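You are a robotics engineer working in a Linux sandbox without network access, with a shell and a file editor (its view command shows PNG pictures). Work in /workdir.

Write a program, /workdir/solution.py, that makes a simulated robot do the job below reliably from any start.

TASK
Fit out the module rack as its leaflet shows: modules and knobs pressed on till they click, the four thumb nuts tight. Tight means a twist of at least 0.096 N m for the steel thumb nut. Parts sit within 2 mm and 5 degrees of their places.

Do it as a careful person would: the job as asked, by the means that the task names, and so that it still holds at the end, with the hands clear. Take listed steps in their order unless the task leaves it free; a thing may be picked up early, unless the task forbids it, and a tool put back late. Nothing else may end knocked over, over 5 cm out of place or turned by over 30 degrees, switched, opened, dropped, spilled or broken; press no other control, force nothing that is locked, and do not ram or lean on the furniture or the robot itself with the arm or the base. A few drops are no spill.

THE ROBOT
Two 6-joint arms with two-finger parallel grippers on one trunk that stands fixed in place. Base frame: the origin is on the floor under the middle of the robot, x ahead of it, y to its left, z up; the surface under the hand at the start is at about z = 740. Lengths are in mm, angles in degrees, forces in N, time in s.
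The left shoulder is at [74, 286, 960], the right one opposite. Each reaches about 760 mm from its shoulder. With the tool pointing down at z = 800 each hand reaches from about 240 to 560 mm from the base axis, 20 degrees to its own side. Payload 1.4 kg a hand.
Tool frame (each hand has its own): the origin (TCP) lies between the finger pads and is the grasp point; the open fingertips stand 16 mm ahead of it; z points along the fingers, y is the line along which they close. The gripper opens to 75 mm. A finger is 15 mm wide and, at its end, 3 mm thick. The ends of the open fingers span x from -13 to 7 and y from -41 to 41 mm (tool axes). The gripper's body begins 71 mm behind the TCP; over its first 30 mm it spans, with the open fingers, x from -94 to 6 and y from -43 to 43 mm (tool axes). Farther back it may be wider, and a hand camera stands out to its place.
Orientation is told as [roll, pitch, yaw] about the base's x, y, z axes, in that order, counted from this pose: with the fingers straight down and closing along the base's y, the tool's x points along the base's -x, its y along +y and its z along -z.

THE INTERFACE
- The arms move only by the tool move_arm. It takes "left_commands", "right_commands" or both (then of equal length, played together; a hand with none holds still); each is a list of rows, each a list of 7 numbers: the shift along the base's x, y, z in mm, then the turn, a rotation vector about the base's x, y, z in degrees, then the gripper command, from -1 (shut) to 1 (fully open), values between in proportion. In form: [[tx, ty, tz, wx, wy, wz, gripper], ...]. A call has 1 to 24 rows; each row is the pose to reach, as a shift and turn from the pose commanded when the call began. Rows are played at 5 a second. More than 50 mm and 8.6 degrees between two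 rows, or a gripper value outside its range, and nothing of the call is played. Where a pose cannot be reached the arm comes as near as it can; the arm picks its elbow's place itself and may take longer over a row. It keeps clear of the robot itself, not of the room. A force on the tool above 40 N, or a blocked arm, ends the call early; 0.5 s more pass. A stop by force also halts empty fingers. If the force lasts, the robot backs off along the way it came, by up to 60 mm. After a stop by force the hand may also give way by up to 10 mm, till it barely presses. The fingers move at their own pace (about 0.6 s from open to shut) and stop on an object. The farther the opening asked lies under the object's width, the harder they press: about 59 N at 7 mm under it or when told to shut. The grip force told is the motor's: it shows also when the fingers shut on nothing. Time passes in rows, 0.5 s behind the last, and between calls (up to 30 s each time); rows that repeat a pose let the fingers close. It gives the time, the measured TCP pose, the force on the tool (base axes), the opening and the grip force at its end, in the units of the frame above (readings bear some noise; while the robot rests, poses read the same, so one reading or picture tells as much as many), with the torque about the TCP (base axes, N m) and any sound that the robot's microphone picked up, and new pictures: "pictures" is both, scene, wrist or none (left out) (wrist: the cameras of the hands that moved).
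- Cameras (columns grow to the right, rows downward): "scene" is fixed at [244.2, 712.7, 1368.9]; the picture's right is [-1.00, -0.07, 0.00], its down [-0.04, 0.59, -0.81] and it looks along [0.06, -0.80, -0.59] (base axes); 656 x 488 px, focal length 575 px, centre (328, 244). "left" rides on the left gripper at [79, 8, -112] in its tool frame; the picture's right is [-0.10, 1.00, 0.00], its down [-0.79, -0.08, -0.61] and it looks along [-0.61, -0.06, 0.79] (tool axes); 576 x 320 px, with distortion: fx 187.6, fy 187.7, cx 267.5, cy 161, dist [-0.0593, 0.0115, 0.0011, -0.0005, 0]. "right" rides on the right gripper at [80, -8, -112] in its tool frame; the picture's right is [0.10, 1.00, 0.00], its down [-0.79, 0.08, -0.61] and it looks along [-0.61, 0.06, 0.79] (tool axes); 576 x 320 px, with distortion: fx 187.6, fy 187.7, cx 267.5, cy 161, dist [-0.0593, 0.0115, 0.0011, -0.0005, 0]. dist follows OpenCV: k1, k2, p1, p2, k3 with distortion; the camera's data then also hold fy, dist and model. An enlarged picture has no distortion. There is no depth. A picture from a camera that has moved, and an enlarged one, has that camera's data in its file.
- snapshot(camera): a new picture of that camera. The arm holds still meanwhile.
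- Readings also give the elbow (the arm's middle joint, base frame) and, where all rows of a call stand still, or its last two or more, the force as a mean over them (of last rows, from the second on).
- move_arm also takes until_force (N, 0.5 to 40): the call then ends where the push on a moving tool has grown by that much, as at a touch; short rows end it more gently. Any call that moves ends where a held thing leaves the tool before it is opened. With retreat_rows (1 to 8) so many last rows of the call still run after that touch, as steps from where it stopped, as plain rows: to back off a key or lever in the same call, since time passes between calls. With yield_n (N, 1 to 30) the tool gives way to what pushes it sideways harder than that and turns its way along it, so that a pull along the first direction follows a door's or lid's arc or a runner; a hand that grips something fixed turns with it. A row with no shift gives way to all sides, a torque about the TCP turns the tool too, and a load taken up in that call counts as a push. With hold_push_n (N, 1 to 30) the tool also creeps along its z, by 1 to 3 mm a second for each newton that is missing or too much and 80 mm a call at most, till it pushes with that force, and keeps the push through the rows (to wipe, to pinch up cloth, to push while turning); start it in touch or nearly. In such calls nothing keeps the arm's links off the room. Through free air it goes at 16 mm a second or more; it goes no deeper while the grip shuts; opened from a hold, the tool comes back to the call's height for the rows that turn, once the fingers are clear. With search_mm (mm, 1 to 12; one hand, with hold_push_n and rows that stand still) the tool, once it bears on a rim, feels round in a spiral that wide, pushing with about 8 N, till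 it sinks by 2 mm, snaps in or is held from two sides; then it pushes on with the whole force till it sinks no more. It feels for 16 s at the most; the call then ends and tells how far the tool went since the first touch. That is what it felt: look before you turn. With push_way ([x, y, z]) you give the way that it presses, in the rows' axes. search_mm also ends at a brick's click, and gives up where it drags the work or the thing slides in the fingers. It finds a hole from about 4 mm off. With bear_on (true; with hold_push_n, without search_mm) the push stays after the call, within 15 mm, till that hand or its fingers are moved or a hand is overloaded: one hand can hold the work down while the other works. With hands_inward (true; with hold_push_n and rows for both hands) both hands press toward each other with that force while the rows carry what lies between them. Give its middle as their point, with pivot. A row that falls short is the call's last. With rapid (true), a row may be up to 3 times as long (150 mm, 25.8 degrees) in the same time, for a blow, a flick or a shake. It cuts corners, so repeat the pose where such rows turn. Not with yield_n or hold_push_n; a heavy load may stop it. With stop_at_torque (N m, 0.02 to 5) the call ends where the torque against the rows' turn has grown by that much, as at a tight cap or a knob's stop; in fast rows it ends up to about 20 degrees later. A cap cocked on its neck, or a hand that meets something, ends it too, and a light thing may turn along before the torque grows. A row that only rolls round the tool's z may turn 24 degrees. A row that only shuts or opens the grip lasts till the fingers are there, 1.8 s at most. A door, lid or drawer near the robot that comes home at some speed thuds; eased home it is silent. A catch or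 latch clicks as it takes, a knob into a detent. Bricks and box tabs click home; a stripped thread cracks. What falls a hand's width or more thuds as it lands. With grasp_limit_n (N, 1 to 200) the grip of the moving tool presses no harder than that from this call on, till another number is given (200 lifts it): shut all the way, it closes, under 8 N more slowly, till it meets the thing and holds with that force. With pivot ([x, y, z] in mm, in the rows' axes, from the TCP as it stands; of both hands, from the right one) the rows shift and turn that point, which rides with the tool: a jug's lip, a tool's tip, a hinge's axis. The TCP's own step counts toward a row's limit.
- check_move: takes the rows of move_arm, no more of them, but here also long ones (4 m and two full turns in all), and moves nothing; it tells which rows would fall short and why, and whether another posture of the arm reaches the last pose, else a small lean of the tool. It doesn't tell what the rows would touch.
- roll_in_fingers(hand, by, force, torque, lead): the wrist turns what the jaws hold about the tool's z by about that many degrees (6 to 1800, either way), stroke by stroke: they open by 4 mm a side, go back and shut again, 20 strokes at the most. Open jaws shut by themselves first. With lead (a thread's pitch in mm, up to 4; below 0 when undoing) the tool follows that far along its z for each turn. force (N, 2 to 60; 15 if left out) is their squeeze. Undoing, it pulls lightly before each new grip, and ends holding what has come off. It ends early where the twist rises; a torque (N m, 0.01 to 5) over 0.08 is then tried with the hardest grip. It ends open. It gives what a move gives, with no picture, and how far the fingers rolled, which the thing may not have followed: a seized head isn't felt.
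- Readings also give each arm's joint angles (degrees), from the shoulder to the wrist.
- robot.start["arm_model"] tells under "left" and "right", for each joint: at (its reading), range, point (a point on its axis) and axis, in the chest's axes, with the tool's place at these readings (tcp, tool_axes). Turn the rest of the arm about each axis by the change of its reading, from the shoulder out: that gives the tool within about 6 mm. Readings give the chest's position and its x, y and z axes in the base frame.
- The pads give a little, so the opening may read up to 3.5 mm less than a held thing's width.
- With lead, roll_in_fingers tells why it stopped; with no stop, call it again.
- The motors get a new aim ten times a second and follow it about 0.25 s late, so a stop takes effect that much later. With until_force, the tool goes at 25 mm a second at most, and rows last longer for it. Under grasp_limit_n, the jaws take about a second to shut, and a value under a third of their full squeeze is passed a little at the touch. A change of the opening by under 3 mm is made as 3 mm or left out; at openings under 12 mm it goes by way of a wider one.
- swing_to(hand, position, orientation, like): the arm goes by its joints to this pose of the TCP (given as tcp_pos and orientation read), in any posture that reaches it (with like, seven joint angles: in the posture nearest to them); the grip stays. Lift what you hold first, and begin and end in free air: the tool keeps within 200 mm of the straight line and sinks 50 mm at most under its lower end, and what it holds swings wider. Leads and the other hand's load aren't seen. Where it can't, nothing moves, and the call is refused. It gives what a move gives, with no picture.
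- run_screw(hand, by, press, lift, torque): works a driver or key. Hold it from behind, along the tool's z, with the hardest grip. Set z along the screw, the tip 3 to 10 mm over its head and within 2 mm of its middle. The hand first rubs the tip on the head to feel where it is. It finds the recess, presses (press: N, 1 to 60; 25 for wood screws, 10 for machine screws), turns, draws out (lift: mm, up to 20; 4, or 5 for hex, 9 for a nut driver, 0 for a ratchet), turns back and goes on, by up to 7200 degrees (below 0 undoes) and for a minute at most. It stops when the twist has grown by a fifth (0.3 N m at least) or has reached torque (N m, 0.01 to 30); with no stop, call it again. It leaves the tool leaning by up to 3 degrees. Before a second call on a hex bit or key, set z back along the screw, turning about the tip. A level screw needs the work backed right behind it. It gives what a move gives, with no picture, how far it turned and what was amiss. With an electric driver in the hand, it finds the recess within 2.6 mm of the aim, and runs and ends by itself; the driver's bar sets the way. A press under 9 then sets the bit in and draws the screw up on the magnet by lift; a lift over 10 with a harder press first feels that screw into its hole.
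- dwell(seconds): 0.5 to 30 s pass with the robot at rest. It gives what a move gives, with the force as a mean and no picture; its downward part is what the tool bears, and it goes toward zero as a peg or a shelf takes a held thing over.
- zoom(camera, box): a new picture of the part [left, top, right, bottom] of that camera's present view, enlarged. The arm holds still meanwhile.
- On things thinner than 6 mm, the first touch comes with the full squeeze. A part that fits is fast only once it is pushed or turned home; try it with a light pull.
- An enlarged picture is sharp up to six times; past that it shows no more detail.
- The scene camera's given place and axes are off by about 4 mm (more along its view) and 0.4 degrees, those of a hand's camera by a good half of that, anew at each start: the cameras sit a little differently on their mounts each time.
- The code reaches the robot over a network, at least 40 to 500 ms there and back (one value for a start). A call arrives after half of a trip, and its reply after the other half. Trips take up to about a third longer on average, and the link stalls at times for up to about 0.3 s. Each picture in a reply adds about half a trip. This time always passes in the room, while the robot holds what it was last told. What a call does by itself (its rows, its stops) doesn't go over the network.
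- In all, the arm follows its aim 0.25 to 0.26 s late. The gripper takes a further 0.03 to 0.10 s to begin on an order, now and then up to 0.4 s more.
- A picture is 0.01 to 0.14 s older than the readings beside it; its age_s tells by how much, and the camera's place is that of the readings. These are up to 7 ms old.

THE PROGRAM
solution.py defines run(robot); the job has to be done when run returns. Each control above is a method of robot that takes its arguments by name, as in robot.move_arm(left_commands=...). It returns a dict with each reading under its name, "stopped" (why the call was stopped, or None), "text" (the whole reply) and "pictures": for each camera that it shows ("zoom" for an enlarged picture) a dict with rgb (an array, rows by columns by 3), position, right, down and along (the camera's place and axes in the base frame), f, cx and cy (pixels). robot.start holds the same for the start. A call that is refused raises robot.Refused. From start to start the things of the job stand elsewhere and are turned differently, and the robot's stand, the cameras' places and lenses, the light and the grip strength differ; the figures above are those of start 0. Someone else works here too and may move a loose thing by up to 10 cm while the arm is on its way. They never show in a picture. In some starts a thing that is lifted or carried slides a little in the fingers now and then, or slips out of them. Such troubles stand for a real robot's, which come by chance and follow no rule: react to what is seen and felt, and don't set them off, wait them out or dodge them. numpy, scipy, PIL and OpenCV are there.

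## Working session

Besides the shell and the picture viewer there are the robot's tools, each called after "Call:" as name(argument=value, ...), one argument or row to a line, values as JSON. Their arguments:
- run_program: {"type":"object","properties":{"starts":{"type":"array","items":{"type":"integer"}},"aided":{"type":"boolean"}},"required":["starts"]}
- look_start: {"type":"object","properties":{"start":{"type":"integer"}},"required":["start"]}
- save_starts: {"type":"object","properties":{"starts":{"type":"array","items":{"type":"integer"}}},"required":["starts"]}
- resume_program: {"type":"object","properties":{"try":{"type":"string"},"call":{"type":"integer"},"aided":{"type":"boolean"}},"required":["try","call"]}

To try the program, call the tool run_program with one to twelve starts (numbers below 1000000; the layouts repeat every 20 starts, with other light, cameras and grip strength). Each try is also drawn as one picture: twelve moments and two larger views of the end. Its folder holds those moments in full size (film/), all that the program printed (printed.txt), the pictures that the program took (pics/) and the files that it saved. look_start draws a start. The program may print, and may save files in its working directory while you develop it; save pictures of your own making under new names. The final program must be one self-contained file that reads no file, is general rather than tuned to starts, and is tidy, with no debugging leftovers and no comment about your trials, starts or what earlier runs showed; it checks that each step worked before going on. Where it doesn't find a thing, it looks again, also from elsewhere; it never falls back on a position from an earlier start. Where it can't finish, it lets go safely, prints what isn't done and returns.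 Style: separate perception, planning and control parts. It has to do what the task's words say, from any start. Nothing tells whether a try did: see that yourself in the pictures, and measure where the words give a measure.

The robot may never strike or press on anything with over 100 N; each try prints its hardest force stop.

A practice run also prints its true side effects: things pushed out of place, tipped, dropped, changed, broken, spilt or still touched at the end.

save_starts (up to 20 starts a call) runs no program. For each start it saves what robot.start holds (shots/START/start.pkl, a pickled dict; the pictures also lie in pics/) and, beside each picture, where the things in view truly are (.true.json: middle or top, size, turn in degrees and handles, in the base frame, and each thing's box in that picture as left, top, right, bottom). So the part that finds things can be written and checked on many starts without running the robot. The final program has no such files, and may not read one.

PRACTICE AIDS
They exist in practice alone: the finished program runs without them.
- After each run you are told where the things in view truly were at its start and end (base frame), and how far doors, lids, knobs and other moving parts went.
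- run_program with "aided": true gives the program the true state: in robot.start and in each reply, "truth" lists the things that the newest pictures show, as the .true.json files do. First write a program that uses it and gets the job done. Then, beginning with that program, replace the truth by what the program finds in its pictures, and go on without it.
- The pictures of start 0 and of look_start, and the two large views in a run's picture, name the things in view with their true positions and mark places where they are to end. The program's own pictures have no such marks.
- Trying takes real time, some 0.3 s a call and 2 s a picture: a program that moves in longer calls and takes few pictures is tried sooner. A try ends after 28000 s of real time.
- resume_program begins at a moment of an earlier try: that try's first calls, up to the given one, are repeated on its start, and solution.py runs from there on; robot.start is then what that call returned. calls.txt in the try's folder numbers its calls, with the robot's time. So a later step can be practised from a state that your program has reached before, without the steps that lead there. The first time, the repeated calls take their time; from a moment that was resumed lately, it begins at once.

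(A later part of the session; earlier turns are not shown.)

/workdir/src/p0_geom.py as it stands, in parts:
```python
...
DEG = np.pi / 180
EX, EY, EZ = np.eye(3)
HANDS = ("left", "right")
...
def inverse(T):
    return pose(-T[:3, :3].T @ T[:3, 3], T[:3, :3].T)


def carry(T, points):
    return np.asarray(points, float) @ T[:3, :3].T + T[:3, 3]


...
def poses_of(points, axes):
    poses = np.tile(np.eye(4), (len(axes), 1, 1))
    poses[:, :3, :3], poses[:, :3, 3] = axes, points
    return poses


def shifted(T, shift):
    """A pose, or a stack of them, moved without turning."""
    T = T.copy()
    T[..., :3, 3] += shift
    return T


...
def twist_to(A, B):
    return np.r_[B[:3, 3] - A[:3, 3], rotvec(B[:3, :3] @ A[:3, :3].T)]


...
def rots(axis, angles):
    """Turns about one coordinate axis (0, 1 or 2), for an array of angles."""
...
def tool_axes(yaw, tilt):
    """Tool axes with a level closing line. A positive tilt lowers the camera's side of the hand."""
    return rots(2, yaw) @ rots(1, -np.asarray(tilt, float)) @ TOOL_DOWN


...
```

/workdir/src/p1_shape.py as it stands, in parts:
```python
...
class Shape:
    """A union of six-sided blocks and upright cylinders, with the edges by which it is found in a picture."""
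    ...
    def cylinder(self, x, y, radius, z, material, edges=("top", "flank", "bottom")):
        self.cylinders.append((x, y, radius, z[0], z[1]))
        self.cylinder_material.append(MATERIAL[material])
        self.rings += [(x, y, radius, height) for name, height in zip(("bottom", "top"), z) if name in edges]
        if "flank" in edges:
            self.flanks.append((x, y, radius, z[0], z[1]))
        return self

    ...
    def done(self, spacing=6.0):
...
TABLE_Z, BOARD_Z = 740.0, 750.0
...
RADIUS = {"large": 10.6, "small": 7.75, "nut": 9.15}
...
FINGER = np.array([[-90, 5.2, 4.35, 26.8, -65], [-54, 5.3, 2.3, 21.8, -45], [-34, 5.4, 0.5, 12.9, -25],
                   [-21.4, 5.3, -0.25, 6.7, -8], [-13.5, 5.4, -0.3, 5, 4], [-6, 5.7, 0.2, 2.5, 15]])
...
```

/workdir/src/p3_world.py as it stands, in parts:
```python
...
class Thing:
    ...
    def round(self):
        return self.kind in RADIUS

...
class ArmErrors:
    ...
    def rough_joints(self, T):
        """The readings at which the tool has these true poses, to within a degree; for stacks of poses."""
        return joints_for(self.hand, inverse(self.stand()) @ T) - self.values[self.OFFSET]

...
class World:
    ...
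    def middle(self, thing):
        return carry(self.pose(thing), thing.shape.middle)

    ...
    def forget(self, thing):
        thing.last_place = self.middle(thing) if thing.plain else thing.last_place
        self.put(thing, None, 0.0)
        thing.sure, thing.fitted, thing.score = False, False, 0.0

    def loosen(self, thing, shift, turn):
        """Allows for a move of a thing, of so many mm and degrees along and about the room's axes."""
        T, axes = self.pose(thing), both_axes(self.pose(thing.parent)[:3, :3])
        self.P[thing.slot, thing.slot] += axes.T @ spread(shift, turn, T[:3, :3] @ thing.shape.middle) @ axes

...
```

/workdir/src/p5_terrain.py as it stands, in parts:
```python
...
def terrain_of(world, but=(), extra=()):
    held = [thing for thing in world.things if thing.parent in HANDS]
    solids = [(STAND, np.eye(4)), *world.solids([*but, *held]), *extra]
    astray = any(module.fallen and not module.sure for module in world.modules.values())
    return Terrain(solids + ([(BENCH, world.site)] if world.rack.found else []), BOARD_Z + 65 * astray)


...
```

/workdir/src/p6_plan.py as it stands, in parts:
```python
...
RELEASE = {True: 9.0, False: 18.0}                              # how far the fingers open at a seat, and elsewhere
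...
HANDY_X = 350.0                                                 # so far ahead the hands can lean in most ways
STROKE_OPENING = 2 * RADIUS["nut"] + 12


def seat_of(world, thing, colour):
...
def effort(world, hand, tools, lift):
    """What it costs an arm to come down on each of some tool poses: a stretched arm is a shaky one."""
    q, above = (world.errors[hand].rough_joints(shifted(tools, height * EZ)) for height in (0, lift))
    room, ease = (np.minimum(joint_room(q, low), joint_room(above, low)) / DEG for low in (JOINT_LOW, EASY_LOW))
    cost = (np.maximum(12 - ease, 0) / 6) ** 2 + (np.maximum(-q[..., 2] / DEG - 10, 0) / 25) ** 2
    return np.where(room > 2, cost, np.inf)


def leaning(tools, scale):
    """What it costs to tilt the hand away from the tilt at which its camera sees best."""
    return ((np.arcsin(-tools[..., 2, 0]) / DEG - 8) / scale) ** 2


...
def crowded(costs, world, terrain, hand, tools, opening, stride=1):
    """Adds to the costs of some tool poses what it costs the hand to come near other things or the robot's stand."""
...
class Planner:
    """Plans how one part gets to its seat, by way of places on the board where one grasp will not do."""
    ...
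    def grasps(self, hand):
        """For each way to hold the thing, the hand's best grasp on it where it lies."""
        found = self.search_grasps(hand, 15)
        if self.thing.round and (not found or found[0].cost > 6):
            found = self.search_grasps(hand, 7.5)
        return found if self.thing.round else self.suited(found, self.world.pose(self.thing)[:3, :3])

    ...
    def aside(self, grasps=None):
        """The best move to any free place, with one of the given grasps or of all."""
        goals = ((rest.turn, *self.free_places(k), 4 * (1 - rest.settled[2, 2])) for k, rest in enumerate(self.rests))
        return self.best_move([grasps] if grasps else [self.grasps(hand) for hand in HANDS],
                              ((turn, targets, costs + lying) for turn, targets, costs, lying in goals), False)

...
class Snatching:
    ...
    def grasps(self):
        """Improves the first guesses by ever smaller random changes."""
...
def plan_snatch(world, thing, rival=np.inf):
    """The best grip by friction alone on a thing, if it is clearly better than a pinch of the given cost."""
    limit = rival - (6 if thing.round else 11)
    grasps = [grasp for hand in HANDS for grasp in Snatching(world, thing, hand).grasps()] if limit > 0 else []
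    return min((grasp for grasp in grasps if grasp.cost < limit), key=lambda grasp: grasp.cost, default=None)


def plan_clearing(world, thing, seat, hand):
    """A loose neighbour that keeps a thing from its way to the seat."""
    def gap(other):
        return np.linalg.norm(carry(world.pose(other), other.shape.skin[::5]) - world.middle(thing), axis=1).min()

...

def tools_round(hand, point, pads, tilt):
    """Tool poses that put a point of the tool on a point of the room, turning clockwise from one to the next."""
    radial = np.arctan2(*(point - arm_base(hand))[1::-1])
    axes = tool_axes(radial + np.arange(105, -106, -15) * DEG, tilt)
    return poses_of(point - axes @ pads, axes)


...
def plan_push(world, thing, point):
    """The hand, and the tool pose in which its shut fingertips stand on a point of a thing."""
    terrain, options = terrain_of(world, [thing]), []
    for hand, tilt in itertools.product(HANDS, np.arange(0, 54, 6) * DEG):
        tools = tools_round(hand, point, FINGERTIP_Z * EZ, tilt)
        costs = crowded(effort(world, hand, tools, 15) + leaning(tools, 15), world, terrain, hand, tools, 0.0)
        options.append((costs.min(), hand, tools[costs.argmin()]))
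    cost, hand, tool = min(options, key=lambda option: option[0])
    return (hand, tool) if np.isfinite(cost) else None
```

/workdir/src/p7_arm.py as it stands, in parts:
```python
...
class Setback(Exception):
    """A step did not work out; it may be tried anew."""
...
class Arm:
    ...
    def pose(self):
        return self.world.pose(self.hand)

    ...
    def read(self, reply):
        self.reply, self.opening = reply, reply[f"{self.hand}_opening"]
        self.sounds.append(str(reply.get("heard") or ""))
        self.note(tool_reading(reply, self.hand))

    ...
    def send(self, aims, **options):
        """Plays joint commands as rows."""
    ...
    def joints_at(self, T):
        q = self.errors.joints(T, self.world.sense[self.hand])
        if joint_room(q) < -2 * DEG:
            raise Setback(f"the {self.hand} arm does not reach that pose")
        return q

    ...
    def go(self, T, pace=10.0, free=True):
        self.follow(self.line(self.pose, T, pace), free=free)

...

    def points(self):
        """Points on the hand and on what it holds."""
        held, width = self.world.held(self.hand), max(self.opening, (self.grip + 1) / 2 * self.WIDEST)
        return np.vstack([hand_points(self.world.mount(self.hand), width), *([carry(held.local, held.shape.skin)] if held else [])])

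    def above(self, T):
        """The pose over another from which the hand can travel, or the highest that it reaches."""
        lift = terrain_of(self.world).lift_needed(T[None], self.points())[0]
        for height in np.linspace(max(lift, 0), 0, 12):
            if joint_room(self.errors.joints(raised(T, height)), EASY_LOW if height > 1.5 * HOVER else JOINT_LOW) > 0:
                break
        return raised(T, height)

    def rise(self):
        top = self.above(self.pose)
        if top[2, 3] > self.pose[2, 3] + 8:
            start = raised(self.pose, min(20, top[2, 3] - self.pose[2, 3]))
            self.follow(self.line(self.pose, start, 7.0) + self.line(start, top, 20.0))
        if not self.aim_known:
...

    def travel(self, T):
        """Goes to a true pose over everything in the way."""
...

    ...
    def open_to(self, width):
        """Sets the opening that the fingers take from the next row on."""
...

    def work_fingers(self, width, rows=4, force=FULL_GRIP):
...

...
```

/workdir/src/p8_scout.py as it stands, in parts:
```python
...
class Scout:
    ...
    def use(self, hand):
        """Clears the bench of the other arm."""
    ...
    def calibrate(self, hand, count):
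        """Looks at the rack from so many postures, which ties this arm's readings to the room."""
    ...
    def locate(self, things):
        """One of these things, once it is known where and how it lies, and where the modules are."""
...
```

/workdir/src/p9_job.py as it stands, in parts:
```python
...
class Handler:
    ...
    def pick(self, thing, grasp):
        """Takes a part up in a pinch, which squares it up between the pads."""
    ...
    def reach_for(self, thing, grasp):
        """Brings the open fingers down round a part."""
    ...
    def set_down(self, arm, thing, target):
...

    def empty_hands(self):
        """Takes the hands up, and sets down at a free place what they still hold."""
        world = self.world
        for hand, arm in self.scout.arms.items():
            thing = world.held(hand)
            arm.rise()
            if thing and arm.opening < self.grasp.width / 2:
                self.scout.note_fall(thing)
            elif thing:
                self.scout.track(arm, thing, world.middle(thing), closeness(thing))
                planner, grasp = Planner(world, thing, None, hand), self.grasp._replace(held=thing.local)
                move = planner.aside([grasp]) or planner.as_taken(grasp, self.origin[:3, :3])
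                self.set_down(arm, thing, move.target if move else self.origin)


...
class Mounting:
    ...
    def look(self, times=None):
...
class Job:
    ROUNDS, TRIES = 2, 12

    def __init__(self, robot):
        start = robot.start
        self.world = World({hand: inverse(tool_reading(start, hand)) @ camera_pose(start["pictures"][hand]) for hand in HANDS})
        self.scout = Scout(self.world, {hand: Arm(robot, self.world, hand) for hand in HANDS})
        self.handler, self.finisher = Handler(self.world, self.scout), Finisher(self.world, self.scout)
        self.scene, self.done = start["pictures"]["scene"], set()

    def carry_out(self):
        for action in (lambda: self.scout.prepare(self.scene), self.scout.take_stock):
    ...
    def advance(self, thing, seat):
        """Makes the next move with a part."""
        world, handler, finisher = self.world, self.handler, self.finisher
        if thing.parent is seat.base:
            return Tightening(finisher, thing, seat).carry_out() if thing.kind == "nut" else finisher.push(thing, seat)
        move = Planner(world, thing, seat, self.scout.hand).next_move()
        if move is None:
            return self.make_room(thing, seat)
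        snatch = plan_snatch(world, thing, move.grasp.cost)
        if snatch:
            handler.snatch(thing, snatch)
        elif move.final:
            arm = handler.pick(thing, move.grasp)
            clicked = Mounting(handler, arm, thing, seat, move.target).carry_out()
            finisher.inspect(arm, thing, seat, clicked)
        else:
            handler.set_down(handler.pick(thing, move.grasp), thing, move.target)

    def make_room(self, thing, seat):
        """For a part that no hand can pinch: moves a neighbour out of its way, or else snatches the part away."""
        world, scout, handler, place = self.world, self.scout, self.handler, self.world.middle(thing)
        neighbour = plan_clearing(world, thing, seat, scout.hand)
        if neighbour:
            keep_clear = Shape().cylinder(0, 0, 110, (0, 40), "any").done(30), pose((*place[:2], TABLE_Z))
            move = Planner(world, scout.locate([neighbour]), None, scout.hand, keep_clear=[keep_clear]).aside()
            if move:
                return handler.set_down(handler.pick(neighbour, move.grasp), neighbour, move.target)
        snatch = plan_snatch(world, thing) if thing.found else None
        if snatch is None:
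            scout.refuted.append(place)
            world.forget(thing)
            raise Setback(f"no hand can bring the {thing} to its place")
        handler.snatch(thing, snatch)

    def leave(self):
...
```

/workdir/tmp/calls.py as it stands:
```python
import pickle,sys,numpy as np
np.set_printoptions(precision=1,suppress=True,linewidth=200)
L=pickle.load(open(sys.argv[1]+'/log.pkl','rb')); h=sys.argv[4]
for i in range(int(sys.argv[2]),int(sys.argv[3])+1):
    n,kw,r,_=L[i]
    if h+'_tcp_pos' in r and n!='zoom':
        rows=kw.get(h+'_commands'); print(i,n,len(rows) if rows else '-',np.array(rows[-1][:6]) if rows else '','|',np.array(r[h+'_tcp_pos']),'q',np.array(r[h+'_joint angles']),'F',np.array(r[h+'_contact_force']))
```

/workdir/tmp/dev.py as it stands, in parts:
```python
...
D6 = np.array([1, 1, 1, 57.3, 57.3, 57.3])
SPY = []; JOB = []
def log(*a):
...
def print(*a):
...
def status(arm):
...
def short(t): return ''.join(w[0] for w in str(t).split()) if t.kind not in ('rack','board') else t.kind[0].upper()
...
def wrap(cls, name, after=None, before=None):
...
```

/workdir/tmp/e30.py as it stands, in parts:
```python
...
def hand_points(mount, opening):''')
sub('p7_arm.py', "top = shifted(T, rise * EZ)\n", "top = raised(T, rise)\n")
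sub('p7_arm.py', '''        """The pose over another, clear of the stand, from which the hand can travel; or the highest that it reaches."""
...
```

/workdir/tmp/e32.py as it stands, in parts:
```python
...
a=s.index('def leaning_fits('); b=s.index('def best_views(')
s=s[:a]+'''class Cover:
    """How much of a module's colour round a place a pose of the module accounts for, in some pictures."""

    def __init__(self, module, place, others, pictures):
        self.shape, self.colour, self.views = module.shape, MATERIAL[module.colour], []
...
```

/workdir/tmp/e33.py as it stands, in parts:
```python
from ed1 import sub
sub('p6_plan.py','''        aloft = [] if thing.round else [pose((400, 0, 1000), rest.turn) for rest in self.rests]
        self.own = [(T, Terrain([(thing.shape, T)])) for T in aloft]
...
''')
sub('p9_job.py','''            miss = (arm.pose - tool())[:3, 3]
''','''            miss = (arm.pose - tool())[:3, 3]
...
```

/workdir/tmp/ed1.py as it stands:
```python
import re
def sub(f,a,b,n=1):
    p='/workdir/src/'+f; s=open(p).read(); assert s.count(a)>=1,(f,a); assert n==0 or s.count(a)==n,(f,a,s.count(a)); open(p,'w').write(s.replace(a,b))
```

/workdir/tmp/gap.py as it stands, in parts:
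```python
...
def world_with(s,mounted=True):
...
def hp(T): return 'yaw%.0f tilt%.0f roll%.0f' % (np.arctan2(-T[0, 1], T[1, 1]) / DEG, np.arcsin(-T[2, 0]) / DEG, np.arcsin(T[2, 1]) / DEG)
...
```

```bash
cd /workdir/tmp && cat > e.py <<'EOF'
from ed1 import sub
sub('p6_plan.py', '''STROKE_OPENING = 2 * RADIUS["nut"] + 12
''', '''STROKE_OPENING = 2 * RADIUS["nut"] + 12
RACK_SHIFT, HOOK_GAP, HOOK_OPENING = 36.0, 8.0, 60.0            # for drawing the rack forward with the fingers behind it
''')
sub('p6_plan.py', '''def tools_round(hand, point, pads, tilt):
''', '''def screened_by_rack(world, thing):
    """Whether a thing lies behind the rack, and the rack has not yet been drawn away from it."""
    x, y, _ = carry(inverse(world.site), world.middle(thing))
    return x > 70 and abs(y) < 130 and (inverse(world.site) @ world.pose(world.rack))[0, 3] > -RACK_SHIFT / 2


def plan_hook(world):
    """The hand, and the tool pose in which its open fingers hang just behind the rack's rear wall."""
    tilts = np.arange(6, 31, 4) * DEG
    axes = tool_axes(0.0, tilts)
    tools = world.pose(world.rack) @ poses_of([69 + HOOK_GAP, 0, 65] - axes @ [FINGER[-1, 1], 0, -8], axes)
    terrain = terrain_of(world)
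    return cheapest((hand, tools, crowded(effort(world, hand, tools, 50) + leaning(tools, 15), world, terrain, hand, tools, HOOK_OPENING))
                    for hand in HANDS)


def cheapest(options):
    """The best hand and tool pose out of some lists of them with their costs; None if none is possible."""
    hand, tools, costs = min(options, key=lambda option: option[2].min())
    return (hand, tools[costs.argmin()]) if np.isfinite(costs.min()) else None


def tools_round(hand, point, pads, tilt):
''')
sub('p6_plan.py', '''        costs = crowded(effort(world, hand, tools, 15) + leaning(tools, 15), world, terrain, hand, tools, 0.0)
        options.append((costs.min(), hand, tools[costs.argmin()]))
    cost, hand, tool = min(options, key=lambda option: option[0])
    return (hand, tool) if np.isfinite(cost) else None''', '''        options.append((hand, tools, crowded(effort(world, hand, tools, 15) + leaning(tools, 15), world, terrain, hand, tools, 0.0)))
    return cheapest(options)''')
sub('p7_arm.py', '''    def points(self):
''', '''    def shove(self, start, way, length):
        """Goes from a pose along a way against a steady load, commanding step by step what the joints fall short."""
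        for _ in range(24):
            gone = (self.pose - start)[:3, 3] @ way
            if gone > length - 2:
                break
            goal = self.aim + self.joints_at(shifted(start, min(gone + 6, length) * way)) - self.q
            self.send([(self.aim + goal) / 2, goal])
        return (self.pose - start)[:3, 3] @ way

    def points(self):
''')
sub('p9_job.py', '''    def empty_hands(self):
''', '''    def draw_rack(self, hand, tool):
        """Hooks the fingers behind the rack and slides it a little toward the robot."""
        world, arm, rack = self.world, self.scout.use(hand), self.world.rack
        on_rack, way = inverse(world.pose(rack)) @ tool, -world.pose(rack)[:3, 0]
        arm.rise()
        arm.open_to(HOOK_OPENING)
        arm.travel(arm.above(tool))
        self.scout.look(arm, world.middle(rack), 2)
        tool = world.pose(rack) @ on_rack
        arm.go(shifted(tool, 45 * EZ))
        arm.go(tool, 7.0)
        world.loosen(rack, (6, 4, 0), (0, 0, 4))
        gone = arm.shove(tool, way, RACK_SHIFT + HOOK_GAP)
        rack.local = shifted(rack.local, max(gone - HOOK_GAP, 0) * way)
        arm.go(shifted(tool, (gone - HOOK_GAP) * way), 4.0)
        self.scout.album = []
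        self.scout.calibrate(hand, 2)

    def empty_hands(self):
''')
sub('p9_job.py', '''        if move is None:
            return self.make_room(thing, seat)
        snatch''', '''        if (move is None or move.grasp.cost > self.AWKWARD) and screened_by_rack(world, thing) and self.open_gap():
            return None
        if move is None:
            return self.make_room(thing, seat)
        snatch''')
sub('p9_job.py', '''    ROUNDS, TRIES = 2, 12
''', '''    ROUNDS, TRIES = 2, 12
    AWKWARD = 7.0           # the cost of a grasp for which it pays to draw the rack out of the way
''')
sub('p9_job.py', '''    def make_room(self, thing, seat):
        """For a part that no hand can pinch: moves a neighbour out of its way, or else snatches the part away."""
        world, scout, handler, place = self.world, self.scout, self.handler, self.world.middle(thing)
        neighbour = plan_clearing(world, thing, seat, scout.hand)
        if neighbour:
            keep_clear = Shape().cylinder(0, 0, 110, (0, 40), "any").done(30), pose((*place[:2], TABLE_Z))
            move = Planner(world, scout.locate([neighbour]), None, scout.hand, keep_clear=[keep_clear]).aside()
            if move:
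                return handler.set_down(handler.pick(neighbour, move.grasp), neighbour, move.target)
        snatch = plan_snatch(world, thing) if thing.found else None
        if snatch is None:
            scout.refuted.append(place)
            world.forget(thing)
            raise Setback(f"no hand can bring the {thing} to its place")
        handler.snatch(thing, snatch)
''', '''    def put_aside(self, thing, place, radius):
        """Moves a part to somewhere outside a circle; tells whether there was a way to."""
        keep_clear = Shape().cylinder(0, 0, radius, (0, 40), "any").done(30), pose((*place[:2], TABLE_Z))
        move = Planner(self.world, self.scout.locate([thing]), None, self.scout.hand, keep_clear=[keep_clear]).aside()
        if move:
            self.handler.set_down(self.handler.pick(thing, move.grasp), thing, move.target)
        return move is not None

    def open_gap(self):
        """Makes the next move toward more room behind the rack; tells whether there was one to make."""
        world, hook = self.world, plan_hook(self.world)
        if hook is None:
            return False
        for thing in world.parts:
            if before_rack(world, thing) and self.put_aside(thing, carry(world.site, (-30, 0, 0)), 165):
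                return True
        self.handler.draw_rack(*hook)
        return True

    def make_room(self, thing, seat):
        """For a part that no hand can pinch: moves a neighbour out of its way, or else snatches the part away."""
        world, place = self.world, self.world.middle(thing)
        neighbour = plan_clearing(world, thing, seat, self.scout.hand)
        if neighbour and self.put_aside(neighbour, place, 110):
            return
        snatch = plan_snatch(world, thing) if thing.found else None
        if snatch is None:
            self.scout.refuted.append(place)
            world.forget(thing)
            raise Setback(f"no hand can bring the {thing} to its place")
        self.handler.snatch(thing, snatch)
''')
sub('p6_plan.py', '''def plan_hook(world):
''', '''def before_rack(world, thing):
    """Whether a loose thing lies where the rack is to be drawn, or too near to be picked up afterwards."""
    if not thing.loose:
        return False
    x, y, _ = carry(inverse(world.site) @ world.pose(thing), thing.shape.skin).T
    return ((x > -85 - RACK_SHIFT) & (x < 0) & (np.abs(y) < 104)).any()


def plan_hook(world):
''')
EOF
python3 e.py && cat > gap5.py <<'EOF'
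exec(open('/workdir/tmp/gap.py').read().split("\nif __name__")[0])
for s in range(20):
    w=world_with(s); h=plan_hook(w)
    print(s,RACKS[s],h and (h[0],hp(h[1]),carry(inverse(w.site),carry(h[1],16*EZ)).round()),'before:',[(str(t),carry(inverse(w.site),w.middle(t)).round()[:2]) for t in w.parts if before_rack(w,t)],'behind',[(str(t),carry(inverse(w.site),w.middle(t)).round()[:2]) for t in w.parts if t.loose and screened_by_rack(w,t)])
EOF
export OPENBLAS_NUM_THREADS=1; time python3 gap5.py | sed 's/array//g; s/  */ /g'
```

```text
0 (411, -30) ('right', 'yaw-0 tilt18 roll0', ([90., 0., 44.])) before: [('yellow large knob', ([-123., -74.])), ('yellow small knob', ([-120., 3.]))] behind []
1 (461, 20) ('left', 'yaw-0 tilt30 roll0', ([94., 0., 47.])) before: [('thumb nut', ([-103., -45.]))] behind []
2 (461, 120) ('left', 'yaw-0 tilt22 roll0', ([91., 0., 45.])) before: [] behind [('thumb nut', ([ 116., -102.]))]
3 (411, 70) ('left', 'yaw-0 tilt18 roll0', ([90., 0., 44.])) before: [('thumb nut', ([-97., 7.])), ('red large knob', ([-108., 53.]))] behind [('thumb nut', ([102., 90.]))]
4 (561, 20) None before: [('yellow large knob', ([-121., 102.])), ('yellow small knob', ([-108., 25.]))] behind [('thumb nut', ([ 86., -124.]))]
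5 (511, 20) None before: [('thumb nut', ([-127., -97.])), ('thumb nut', ([-107., -4.])), ('red large knob', ([-107., 66.]))] behind []
6 (461, 20) ('left', 'yaw-0 tilt30 roll0', ([94., 0., 47.])) before: [('red small knob', ([-102., -70.]))] behind [('thumb nut', ([104., -92.]))]
7 (511, 20) None before: [('thumb nut', ([-108., 87.])), ('thumb nut', ([-102., -63.]))] behind [('blue large knob', ([127., 30.]))]
8 (461, 120) ('left', 'yaw-0 tilt22 roll0', ([91., 0., 45.])) before: [] behind []
9 (511, 20) None before: [('red large knob', ([-129., -98.]))] behind []
10 (561, -30) None before: [('yellow small knob', ([-124., -44.]))] behind []
11 (511, -80) ('right', 'yaw-0 tilt30 roll0', ([94., 0., 47.])) before: [] behind [('thumb nut', ([100., 106.]))]
12 (511, -30) None before: [('red small knob', ([-108., 45.]))] behind [('thumb nut', ([103., 77.]))]
13 (511, 20) None before: [('red small knob', ([-103., -14.])), ('yellow small knob', ([-109., 65.]))] behind [('thumb nut', ([116., -35.]))]
14 (511, 70) ('left', 'yaw-0 tilt30 roll0', ([94., 0., 47.])) before: [('thumb nut', ([-117., 17.])), ('blue large knob', ([-111., 78.]))] behind []
15 (461, 20) ('left', 'yaw-0 tilt30 roll0', ([94., 0., 47.])) before: [('thumb nut', ([-117., 43.]))] behind [('thumb nut', ([131., -27.])), ('red large knob', ([ 99., -86.]))]
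16 (461, -30) ('right', 'yaw-0 tilt26 roll0', ([93., 0., 46.])) before: [('red small knob', ([-111., -7.]))] behind [('thumb nut', ([103., -3.]))]
17 (461, -30) ('right', 'yaw-0 tilt26 roll0', ([93., 0., 46.])) before: [('thumb nut', ([-112., -30.]))] behind []
18 (511, 70) ('left', 'yaw-0 tilt30 roll0', ([94., 0., 47.])) before: [] behind [('thumb nut', ([103., 62.]))]
19 (461, -80) ('right', 'yaw-0 tilt22 roll0', ([91., 0., 45.])) before: [('red small knob', ([-105., 67.]))] behind [('thumb nut', ([96., 66.]))]
real	0m8.069s
user	0m7.873s
sys	0m0.132s
```

```bash
cd /workdir/tmp && cat > gap6.py <<'EOF'
exec(open('/workdir/tmp/gap.py').read().split("\nif __name__")[0])
for s in (4,10,7,12,14,15):
  w=world_with(s); terrain=terrain_of(w)
  for along in (-8,-2):
   for op in (60,36):
    t,r=(a.ravel()*DEG for a in np.meshgrid(np.arange(6,50,3),np.arange(-24,25,6)))
    axes=tool_axes(0.0,t)@rots(0,r)
    tools=w.pose(w.rack)@poses_of([69+HOOK_GAP,0,65]-axes@[5.7,0,along],axes); out=[]
    for hand in HANDS:
        c=crowded(effort(w,hand,tools,30)+(r/(15*DEG))**2,w,terrain,hand,tools,op); k=c.argmin()
        out.append('%s %.1f t%.0f r%.0f q2 %.0f'%(hand,c[k],t[k]/DEG,r[k]/DEG,w.errors[hand].rough_joints(tools[k])[2]/DEG))
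    print(s,RACKS[s],along,op,out)
EOF
export OPENBLAS_NUM_THREADS=1; time python3 gap6.py
```

```text
4 (561, 20) -8 60 ['left 4.0 t42 r12 q2 -48', 'right 15.2 t42 r-24 q2 -53']
4 (561, 20) -8 36 ['left 4.3 t42 r12 q2 -48', 'right 15.2 t42 r-24 q2 -53']
4 (561, 20) -2 60 ['left 2.3 t45 r6 q2 -43', 'right 6.8 t45 r-18 q2 -46']
4 (561, 20) -2 36 ['left 2.3 t45 r6 q2 -43', 'right 6.8 t45 r-18 q2 -46']
10 (561, -30) -8 60 ['left inf t6 r-24 q2 nan', 'right 2.6 t42 r-12 q2 -44']
10 (561, -30) -8 36 ['left inf t6 r-24 q2 nan', 'right 2.9 t42 r-12 q2 -44']
10 (561, -30) -2 60 ['left 11.9 t45 r18 q2 -50', 'right 1.9 t45 r-6 q2 -40']
10 (561, -30) -2 36 ['left 11.9 t45 r18 q2 -50', 'right 1.9 t45 r-6 q2 -40']
7 (511, 20) -8 60 ['left 0.7 t42 r0 q2 -31', 'right 1.4 t42 r-12 q2 -31']
7 (511, 20) -8 36 ['left 0.5 t42 r6 q2 -25', 'right 1.4 t42 r-6 q2 -38']
7 (511, 20) -2 60 ['left 0.3 t45 r0 q2 -24', 'right 1.1 t45 r-6 q2 -30']
7 (511, 20) -2 36 ['left 0.3 t45 r0 q2 -24', 'right 1.1 t45 r-6 q2 -30']
12 (511, -30) -8 60 ['left 1.6 t42 r12 q2 -34', 'right 0.5 t42 r0 q2 -28']
12 (511, -30) -8 36 ['left 1.8 t42 r6 q2 -42', 'right 0.4 t42 r-6 q2 -23']
12 (511, -30) -2 60 ['left 1.3 t45 r6 q2 -33', 'right 0.2 t45 r0 q2 -21']
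12 (511, -30) -2 36 ['left 1.1 t45 r12 q2 -27', 'right 0.2 t45 r0 q2 -21']
14 (511, 70) -8 60 ['left 0.1 t42 r0 q2 -18', 'right 3.5 t42 r-18 q2 -43']
14 (511, 70) -8 36 ['left 0.1 t42 r0 q2 -18', 'right 3.2 t42 r-18 q2 -43']
14 (511, 70) -2 60 ['left 0.0 t45 r0 q2 -12', 'right 2.5 t45 r-12 q2 -41']
14 (511, 70) -2 36 ['left 0.0 t45 r0 q2 -12', 'right 2.2 t45 r-12 q2 -41']
15 (461, 20) -8 60 ['left 0.0 t42 r0 q2 -12', 'right 0.3 t42 r0 q2 -23']
15 (461, 20) -8 36 ['left 0.0 t42 r0 q2 -12', 'right 0.2 t42 r-6 q2 -16']
15 (461, 20) -2 60 ['left 0.0 t45 r0 q2 -7', 'right 0.1 t45 r0 q2 -17']
15 (461, 20) -2 36 ['left 0.0 t45 r0 q2 -7', 'right 0.1 t45 r0 q2 -17']
real	0m2.632s
user	0m2.567s
sys	0m0.060s
```

```bash
cd /workdir/tmp && cat > e.py <<'EOF'
from ed1 import sub
import re
s=open('/workdir/src/p6_plan.py').read()
a=s.index('def plan_hook(world):'); b=s.index('def tools_round(')
s=s[:a]+'''def plan_drawing(world):
    """A module in the middle of the rack and a grasp on its handle, by which to draw the rack forward; or None."""
    options = [(module, grasp) for module, hand in itertools.product((world.modules["blue"], world.modules["yellow"]), HANDS)
               if module.fitted for grasp in Planner(world, module, None, hand).grasps(hand) if 20 < grasp.width < 30]
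    return min(options, key=lambda option: option[1].cost, default=None)


'''+s[b:]
open('/workdir/src/p6_plan.py','w').write(s)
sub('p6_plan.py', '''RACK_SHIFT, HOOK_GAP, HOOK_OPENING = 36.0, 8.0, 60.0            # for drawing the rack forward with the fingers behind it
''', '''RACK_SHIFT = 38.0                                               # so far the rack may be drawn toward the robot
''')
sub('p6_plan.py', '''        options.append((hand, tools, crowded(effort(world, hand, tools, 15) + leaning(tools, 15), world, terrain, hand, tools, 0.0)))
    return cheapest(options)''', '''        costs = crowded(effort(world, hand, tools, 15) + leaning(tools, 15), world, terrain, hand, tools, 0.0)
        options.append((costs.min(), hand, tools[costs.argmin()]))
    cost, hand, tool = min(options, key=lambda option: option[0])
    return (hand, tool) if np.isfinite(cost) else None''')
sub('p7_arm.py', '''    def shove(self, start, way, length):
        """Goes from a pose along a way against a steady load, commanding step by step what the joints fall short."""
        for _ in range(24):
''', '''    def drag(self, way, length):
        """Goes so far along a way against a steady load, adding step by step to the command what the joints fall short."""
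        start = self.pose
        for _ in range(24):
''')
sub('p7_arm.py', '''            self.send([(self.aim + goal) / 2, goal])
        return (self.pose - start)[:3, 3] @ way
''', '''            self.send([(self.aim + goal) / 2, goal])
''')
s=open('/workdir/src/p9_job.py').read()
a=s.index('    def draw_rack('); b=s.index('    def empty_hands(')
s=s[:a]+'''    def draw_rack(self, module, grasp):
        """Slides the rack a little toward the robot by the handle of a module that sits in it."""
        world, arm, rack = self.world, self.reach_for(module, grasp), self.world.rack
        arm.work_fingers(0.0, 5)
        start = arm.pose
        try:
            arm.drag(-world.site[:3, 0], RACK_SHIFT)
            arm.go(arm.pose, free=False)
        finally:
            rack.local = shifted(rack.local, (arm.pose - start)[:3, 3] * [1, 1, 0])
            world.loosen(rack, (4, 4, 0), (0, 0, 3))
            arm.work_fingers(arm.opening + RELEASE[True])
        self.scout.calibrate(arm.hand, 2)

'''+s[b:]
open('/workdir/src/p9_job.py','w').write(s)
sub('p9_job.py', '''        world, hook = self.world, plan_hook(self.world)
        if hook is None:
            return False
''', '''        world, plan = self.world, plan_drawing(self.world)
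        if plan is None:
            return False
''')
sub('p9_job.py','draw_rack(*hook)','draw_rack(*plan)')
EOF
python3 e.py && cat > gap5.py <<'EOF'
exec(open('/workdir/tmp/gap.py').read().split("\nif __name__")[0])
for s in (0,2,4,7,10,12,13,14):
    w=world_with(s); h=plan_drawing(w)
    print(s,RACKS[s],h and (str(h[0]),h[1].hand,hp(h[1].tool),round(h[1].cost,1),h[1].opening))
EOF
export OPENBLAS_NUM_THREADS=1; time python3 gap5.py | sed 's/array//g; s/  */ /g'
cat >> dev.py <<'EOF'
wrap(Handler, 'draw_rack', lambda r, m, cpu, h, *a: log(' DRAWN', twist_to(m, h.world.pose(h.world.rack)) * D6, SPY[0].clock), lambda h, *a: h.world.pose(h.world.rack))
wrap(Arm, 'drag', lambda r, m, cpu, arm, *a: log('   drag', twist_to(m, arm.pose) * D6, 'lead', (arm.aim - arm.q) / DEG, status(arm)), lambda arm, *a: arm.pose)
EOF
cd .. && ./build.sh tmp/dev.py
```

```text
0 (411, -30) ('yellow module', 'right', 'yaw-0 tilt7 roll0', np.float64(1.2), 38.8)
2 (461, 120) ('blue module', 'left', 'yaw-0 tilt7 roll0', np.float64(1.2), 38.8)
4 (561, 20) ('blue module', 'left', 'yaw-0 tilt38 roll0', np.float64(2.1), 38.8)
7 (511, 20) ('blue module', 'left', 'yaw-0 tilt30 roll0', np.float64(1.6), 38.8)
10 (561, -30) ('yellow module', 'right', 'yaw-0 tilt38 roll0', np.float64(2.0), 38.8)
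12 (511, -30) ('yellow module', 'right', 'yaw-0 tilt30 roll0', np.float64(1.6), 38.8)
13 (511, 20) ('blue module', 'left', 'yaw-0 tilt30 roll0', np.float64(1.6), 38.8)
14 (511, 70) ('blue module', 'left', 'yaw-0 tilt22 roll0', np.float64(1.4), 38.8)
3021 solution.py
real	0m4.103s
user	0m3.998s
sys	0m0.106s
```

Call:
run_program(
  starts=[272,274],
)

```text
start 272: the program ran to its end; ended at 2439 s after 1091 calls; force stops 0; side effects: none; picture: runs/034_start272/film.png
truly, at the start (base frame, mm): red module middle [601.0, -302.0, 770.0], turned 74.0 degrees; large red knob middle [310.0, -28.0, 758.0], turned -176.0 degrees; small red knob middle [403.0, 15.0, 758.0], turned 175.0 degrees; steel thumb nut middle [351.0, -10.0, 756.0], turned 161.0 degrees; blue module middle [521.0, 140.0, 786.0], turned -90.0 degrees; large blue knob middle [350.0, 105.0, 758.0], turned 138.0 degrees; small blue knob middle [452.0, -296.0, 758.0], turned 149.0 degrees; steel thumb nut middle [614.0, 47.0, 756.0], turned -123.0 degrees; yellow module middle [538.0, -166.0, 770.0], turned -83.0 degrees; large yellow knob middle [615.0, -51.0, 758.0], turned 16.0 degrees; small yellow knob middle [314.0, 59.0, 758.0], turned -62.0 degrees; steel thumb nut middle [380.0, -226.0, 756.0], turned -97.0 degrees; green module middle [525.0, 250.0, 770.0], turned 151.0 degrees; large green knob middle [399.0, -268.0, 758.0], turned 125.0 degrees; small green knob middle [374.0, 184.0, 758.0], turned -103.0 degrees; steel thumb nut middle [427.0, 108.0, 756.0], turned 7.0 degrees
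truly, at the end (base frame, mm): red module middle [480.0, 34.0, 799.0], turned -92.0 degrees; large red knob middle [454.0, 35.0, 826.0], turned -47.0 degrees; small red knob middle [526.0, 33.0, 826.0], turned -63.0 degrees; steel thumb nut middle [417.0, -48.0, 822.0], turned 59.0 degrees; blue module middle [479.0, -8.0, 799.0], turned -91.0 degrees; large blue knob middle [453.0, -7.0, 826.0], turned -105.0 degrees; small blue knob middle [525.0, -8.0, 826.0], turned 88.0 degrees; steel thumb nut middle [419.0, -6.0, 822.0], turned 140.0 degrees; yellow module middle [477.0, -50.0, 799.0], turned -91.0 degrees; large yellow knob middle [451.0, -49.0, 826.0], turned -24.0 degrees; small yellow knob middle [523.0, -51.0, 826.0], turned 173.0 degrees; steel thumb nut middle [416.0, -90.0, 822.0], turned -119.0 degrees; green module middle [476.0, -92.0, 799.0], turned -92.0 degrees; large green knob middle [450.0, -91.0, 826.0], turned 154.0 degrees; small green knob middle [522.0, -93.0, 826.0], turned 180.0 degrees; steel thumb nut middle [420.0, 36.0, 822.0], turned 97.0 degrees
[445] Setback: the right arm stopped: stopped in row 2 (right hand): the arm was blocked; the commanded pose is now the measured one.
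[475] Setback: the right arm stopped: stopped in row 2 (right hand): the arm was blocked; the commanded pose is now the measured one.
[1091] The rack is fitted out.

start 274: the program ran to its end; ended at 2288 s after 1082 calls; force stops 0; side effects: none; picture: runs/034_start274/film.png
truly, at the start (base frame, mm): red module middle [521.0, -175.0, 786.0], turned -90.0 degrees; large red knob middle [339.0, 65.0, 758.0], turned -13.0 degrees; small red knob middle [351.0, 249.0, 758.0], turned 39.0 degrees; blue module middle [549.0, 233.0, 770.0], turned 78.0 degrees; large blue knob middle [400.0, 148.0, 758.0], turned -121.0 degrees; small blue knob middle [401.0, -137.0, 758.0], turned -64.0 degrees; steel thumb nut middle [394.0, 87.0, 756.0], turned -124.0 degrees; yellow module middle [521.0, -100.0, 786.0], turned -90.0 degrees; large yellow knob middle [328.0, 19.0, 758.0], turned 32.0 degrees; small yellow knob middle [314.0, -37.0, 758.0], turned -48.0 degrees; steel thumb nut middle [643.0, -72.0, 746.0], turned 41.0 degrees; green module middle [503.0, 364.0, 770.0], turned -72.0 degrees; large green knob middle [322.0, -139.0, 758.0], turned -61.0 degrees; small green knob middle [293.0, 255.0, 758.0], turned 88.0 degrees; steel thumb nut middle [425.0, -72.0, 756.0], turned 34.0 degrees; grey project board middle [451.0, 70.0, 745.0], turned -90.0 degrees
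truly, at the end (base frame, mm): red module middle [496.0, 132.0, 799.0], turned -91.0 degrees; large red knob middle [470.0, 132.0, 826.0], turned 119.0 degrees; small red knob middle [542.0, 132.0, 826.0], turned -58.0 degrees; steel thumb nut middle [435.0, 91.0, 822.0], turned 101.0 degrees; blue module middle [495.0, 90.0, 799.0], turned -90.0 degrees; large blue knob middle [469.0, 90.0, 826.0], turned 26.0 degrees; small blue knob middle [541.0, 90.0, 826.0], turned -49.0 degrees; steel thumb nut middle [436.0, 133.0, 822.0], turned 30.0 degrees; yellow module middle [494.0, 48.0, 799.0], turned -90.0 degrees; large yellow knob middle [468.0, 48.0, 826.0], turned -178.0 degrees; small yellow knob middle [540.0, 48.0, 826.0], turned -37.0 degrees; steel thumb nut middle [434.0, 7.0, 822.0], turned 102.0 degrees; green module middle [494.0, 6.0, 799.0], turned -91.0 degrees; large green knob middle [468.0, 6.0, 826.0], turned -17.0 degrees; small green knob middle [540.0, 5.0, 826.0], turned -12.0 degrees; steel thumb nut middle [434.0, 49.0, 822.0], turned -89.0 degrees
[354] Setback: the blue large knob is not as it was last seen.
[451] Setback: the left arm stopped: stopped in row 2 (left hand): the arm was blocked; the commanded pose is now the measured one.
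[1082] The rack is fitted out.
```

```bash
cd /workdir && awk -F'[][]' '$2>=400 && $2<=520' runs/034_start272/trace.txt | grep -v "verdict\|  see \|NOPLAN" | cut -c1-170; python3 tmp/calls.py runs/034_start272 432 447 right; python3 tmp/calls.py runs/034_start274 438 453 left
```

```text
[401]    go [-0.7 -0.3  0.1 -0.  -0.   0. ]
[403]    dip [ 1.6 -0.6 -0.9 -0.  -0.2 -0. ] F[-0.2 -0.3  3.1] Mz -0.07 op 31.4
[404]    fingers F[ 0.6 -0.2  2.2] Mz -0.03 op 14.8 moved [-0.1  0.2 -0.1]
[407]  PICKED red small knob [ 0.8 -0.1 -1.6 -0.  -0.1  0. ] 1003.40
[410]    go [ 0.1  0.2  0.6 -0.  -0.3 -0. ]
[412]    dip [ 1.2 -0.2  0.3  0.2 -0.2  0. ] F[ 0.4 -0.8  4.3] Mz -0.01 op 14.8
[413]    fingers F[-1.1  0.2  2.7] Mz 0.04 op 32.8 moved [ 3.2 -2.8  0.4]
[414]  SET red small knob 1017.20
[414]  PLAN thumb nut final cost 14.7/12.5 left w18/34 yaw3 tilt25 roll-15 -> [-60.  21.  66.] a0 yaw-0 tilt26 roll-0 cpu 0
[419]    go [-1.5  1.8 -0.1  0.2 -0.3  0.5]
[421]    go [-0.6 -0.7  0.6  0.  -0.1 -0.1]
[422]    dip [ 1.3 -0.1 -0.5  0.1 -0.2 -0.1] F[-1.7  0.5  1.8] Mz 0.0 op 38.5
[423]    fingers F[-0.6  0.4  2.2] Mz 0.02 op 25.6 moved [ 0.2  0.1 -0.2]
[428]     ! {'heard': 'pop'}
[444]     ! {'stopped': 'stopped in row 2 (right hand): the arm was blocked; the commanded pose is now the measured one'}
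[445]    fingers F[-0.6 -1.6 -0.3] Mz -0.09 op 34.6 moved [-3.7 -0.8 -1.4]
[445] PRINT Setback: the right arm stopped: stopped in row 2 (right hand): the arm was blocked; the commanded pose is now the measured one.
[447]  PLAN thumb nut final cost 13.4/11.2 left w18/34 yaw3 tilt25 roll-15 -> [-60.  21.  66.] a0 yaw-0 tilt26 roll-0 cpu 1
[450]    go [-0.3  0.1 -0.6  0.  -0.3  0.1]
[452]    go [-1.2 -1.  -1.8 -0.1  0.3 -0.1]
[453]    dip [ 0.1 -0.6  0.2  0.1  0.   0. ] F[-0.8 -0.2  1.7] Mz 0.04 op 34.6
[454]    fingers F[2.2 2.1 2.5] Mz -0.01 op 25.6 moved [ 0.3  0.5 -0.8]
[459]     ! {'heard': 'pop'}
[474]     ! {'stopped': 'stopped in row 2 (right hand): the arm was blocked; the commanded pose is now the measured one'}
[475]    fingers F[-0.3  0.  -1.2] Mz -0.02 op 34.6 moved [-4.1 -2.4 -1.1]
[475] PRINT Setback: the right arm stopped: stopped in row 2 (right hand): the arm was blocked; the commanded pose is now the measured one.
[477]  PLAN thumb nut final cost 13.4/11.1 left w18/34 yaw4 tilt25 roll-15 -> [-60.  21.  66.] a0 yaw-1 tilt26 roll-0 cpu 1
[483]    go [ 0.5 -0.5  1.7 -0.1 -0.6  0. ]
[485]    go [ 1.   2.  -0.6 -0.1 -0.1  0.4]
[486]    dip [ 1.2  0.9 -1.  -0.3 -0.2  0.1] F[ 1.1 -0.1  2.3] Mz 0.01 op 38.9
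[487]    fingers F[ 0.9 -0.9  2.4] Mz -0.02 op 25.6 moved [-0.  -0.9 -0.2]
[505]    drag [-36.1   1.    3.1  -0.   -0.6   0.1] lead [-4.   0.1  2.1 12.7 -5.5 -1.6] F[18.1 -3.2 -1.9] Mz -0.42 op 25.6
[506]    go [ 3.9 -0.7  1.  -0.8 -0.8  0.3]
[507]    fingers F[ 1.9 -1.3  0.2] Mz -0.03 op 34.6 moved [-3.2  1.5 -2.3]
[510]   find_rack True 0.73 [483.2 -30.2 750.3] cpu 0.55
[513]   find_rack True 0.75 [483.2 -30.7 749.5] cpu 0.54
[514]  DRAWN [-22.2   0.8  -0.    0.    0.   -0.8] 1165.70
[514]  PLAN thumb nut final cost 8.8/5.8 left w18/34 yaw-20 tilt30 roll-0 -> [-60.  21.  66.] a0 yaw13 tilt30 roll-0 cpu 0
[517]    go [ 0.8  0.3  1.9 -0.3 -0.5 -0.1]
[519]    go [-2.5  0.2 -3.6  0.1  0.4 -0.1]
[520]    dip [ 1.6 -0.6  0.7 -0.   0.  -0.2] F[0.2 0.  2.6] Mz 0.04 op 34.6
432 move_arm 2 [-6.3 -1.2 -2.6 -0.5  1.2  0.4] | [507.9 -46.  839.6] q [ 32.2  42.3   0.   81.4  28.1 105.5  29.2] F [13.1  2.4 -3.9]
433 move_arm 2 [-6.3 -1.2 -2.3 -0.4  1.2  0.4] | [507.7 -46.2 840.2] q [ 32.2  42.    0.   81.8  27.7 105.5  29.2] F [14.4  2.6 -2.9]
434 move_arm 2 [-6.4 -1.3 -2.6 -0.6  1.5  0.4] | [507.1 -46.2 840. ] q [ 32.3  42.1   0.   81.7  28.  105.5  29.2] F [ 8.9 -1.2 -4. ]
435 move_arm 2 [-6.4 -1.2 -2.3 -0.5  1.3  0.3] | [506.8 -46.1 840. ] q [ 32.3  42.    0.   81.8  28.  105.5  29.2] F [12.9  1.1 -2.9]
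436 move_arm 2 [-6.4 -1.4 -2.2 -0.5  1.4  0.3] | [506.3 -45.9 839.8] q [ 32.3  42.    0.   81.8  28.  105.6  29.2] F [13.2  0.5 -3.7]
437 move_arm 2 [-6.4 -1.5 -2.1 -0.3  1.3  0.2] | [505.9 -45.8 840.2] q [ 32.4  41.9   0.   81.9  28.1 105.6  29.2] F [15.9  1.6 -3.3]
438 move_arm 2 [-6.4 -1.6 -2.2 -0.3  1.3  0.2] | [503.5 -46.4 840.8] q [ 32.4  41.5   0.   82.5  28.1 105.6  29.6] F [11.3 -0.5 -2.6]
439 move_arm 2 [-6.4 -0.9 -2.8 -0.3  1.2  0.4] | [503.2 -45.9 841.1] q [ 32.5  41.4   0.   82.5  28.1 105.6  29.6] F [17.2  2.4 -2.8]
440 move_arm 2 [-6.4 -1.4 -3.  -0.3  1.2  0.4] | [502.6 -46.2 840.8] q [ 32.5  41.3   0.   82.9  27.8 105.6  29.7] F [17.1  2.3 -1.5]
441 move_arm 2 [-6.4 -1.3 -2.6 -0.4  1.2  0.4] | [502.1 -46.2 840.6] q [ 32.5  41.2   0.   83.   27.8 105.5  29.7] F [14.4  0.9 -1.4]
442 move_arm 2 [-6.4 -1.3 -2.3 -0.4  1.2  0.4] | [501.5 -45.9 840.7] q [ 32.6  41.1   0.   83.3  27.6 105.6  29.7] F [17.7  1.1  0.4]
443 move_arm 2 [-6.4 -1.6 -2.2 -0.4  1.2  0.4] | [500.5 -46.  840.8] q [ 32.6  40.7   0.   83.8  27.2 105.5  29.7] F [21.3  2.5 -0.7]
444 move_arm 2 [-6.4 -1.6 -1.9 -0.6  1.3  0.4] | [507.4 -47.5 841.8] q [ 32.4  40.8   0.   84.1  25.5 106.6  29.9] F [-1.1 -2.3  1.8]
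445 move_arm 4 [0. 0. 0. 0. 0. 0.] | [503.7 -47.8 840.5] q [ 32.4  40.8   0.   84.1  26.4 105.9  29.9] F [-0.6 -1.6 -0.3]
446 move_arm 8 [-0.7 -2.3 36.1 -0.   0.2  0. ] | [498.4 -50.7 865.9] q [ 32.4  38.9   0.   80.6  33.5 105.7  29.8] F [-0.1 -1.2 -2.6]
447 swing_to -  | [498.  -51.1 865.2] q [ 32.4  39.    0.   80.6  33.6 105.8  29.9] F [-4.2 -3.1 -1. ]
438 move_arm 2 [-6.5  1.3 -4.2  0.5  1.1 -0.3] | [500.2  47.8 834.1] q [ 37.2  34.4   0.  107.7  -7.9 119.8  26.8] F [16.8 -1.3 -3. ]
439 move_arm 2 [-6.6  1.5 -4.   0.5  1.2 -0.2] | [499.5  47.7 834.3] q [ 37.3  34.3   0.  108.1  -8.3 119.9  26.8] F [17.6 -0.7 -3. ]
440 move_arm 2 [-6.7  1.8 -3.9  0.6  1.4 -0.2] | [498.7  47.6 834.3] q [ 37.4  34.1   0.  108.4  -8.7 119.9  26.8] F [20.1 -2.8 -3.8]
441 move_arm 2 [-6.8  1.8 -3.6  0.7  1.5 -0.1] | [497.8  47.7 834.1] q [ 37.4  34.    0.  108.3  -8.2 119.9  27. ] F [16.5  1.3 -4.1]
442 move_arm 2 [-6.7  1.4 -3.2  0.6  1.2 -0.2] | [496.8  47.3 834.8] q [ 37.6  33.9   0.  108.5  -8.1 120.2  27.1] F [19.9 -1.6 -2.8]
443 move_arm 2 [-6.8  2.5 -4.   0.6  1.3 -0.2] | [495.2  47.1 835.3] q [ 37.8  33.7   0.  108.5  -7.7 120.4  27.4] F [20.9 -0.3 -1.4]
444 move_arm 2 [-6.9  2.7 -4.5  0.5  1.2 -0.2] | [493.5  47.3 835.6] q [ 38.   33.4   0.  108.9  -7.6 120.6  27.6] F [20.  -0.4 -0.1]
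445 move_arm 2 [-7.   2.6 -4.8  0.4  1.3 -0.4] | [485.3  46.5 834.6] q [ 38.5  32.6   0.  110.1  -7.3 120.4  27.6] F [15.4  1.2  3. ]
446 move_arm 2 [-6.5  2.8 -4.4  0.2  0.5  0.2] | [483.3  47.8 833. ] q [ 38.5  32.4   0.  110.9  -7.8 120.4  27.8] F [19.2 -0.7  3.3]
447 move_arm 2 [-6.2  1.8 -2.7  0.3  0.4  0. ] | [482.2  48.  833.1] q [ 38.7  32.2   0.  111.4  -8.4 120.6  27.9] F [20.4 -1.9  2.9]
448 move_arm 2 [-6.3  2.  -2.4  0.5  0.6  0.1] | [480.3  47.9 833.5] q [ 38.9  31.8   0.  112.2  -9.2 121.1  28.3] F [21.1 -0.1  3.4]
449 move_arm 2 [-6.7  2.2 -2.1  0.6  1.2 -0.1] | [479.1  47.8 833.7] q [ 39.1  31.7   0.  112.4  -9.3 121.4  28.3] F [23.4 -0.5  1.9]
450 move_arm 2 [-6.9  2.4 -2.2  0.5  1.3 -0.1] | [486.9  47.2 837.5] q [ 38.9  32.    0.  112.8 -12.5 122.3  28. ] F [ 5.7  0.6 -2.2]
451 move_arm 4 [0. 0. 0. 0. 0. 0.] | [479.2  50.4 831.2] q [ 39.   32.    0.  112.7  -9.6 121.8  28.1] F [ 1.7  0.3 -2. ]
452 move_arm 8 [-4.1  4.6 33.4  1.3  1.6 -0. ] | [470.2  56.4 858.4] q [ 39.1  27.3   0.  110.7   0.1 121.6  28.5] F [-0.1  1.2 -2.2]
453 swing_to -  | [470.4  56.9 858. ] q [ 39.   27.3   0.  110.7   0.1 121.6  28.5] F [-0.3  0.2 -0.7]
```

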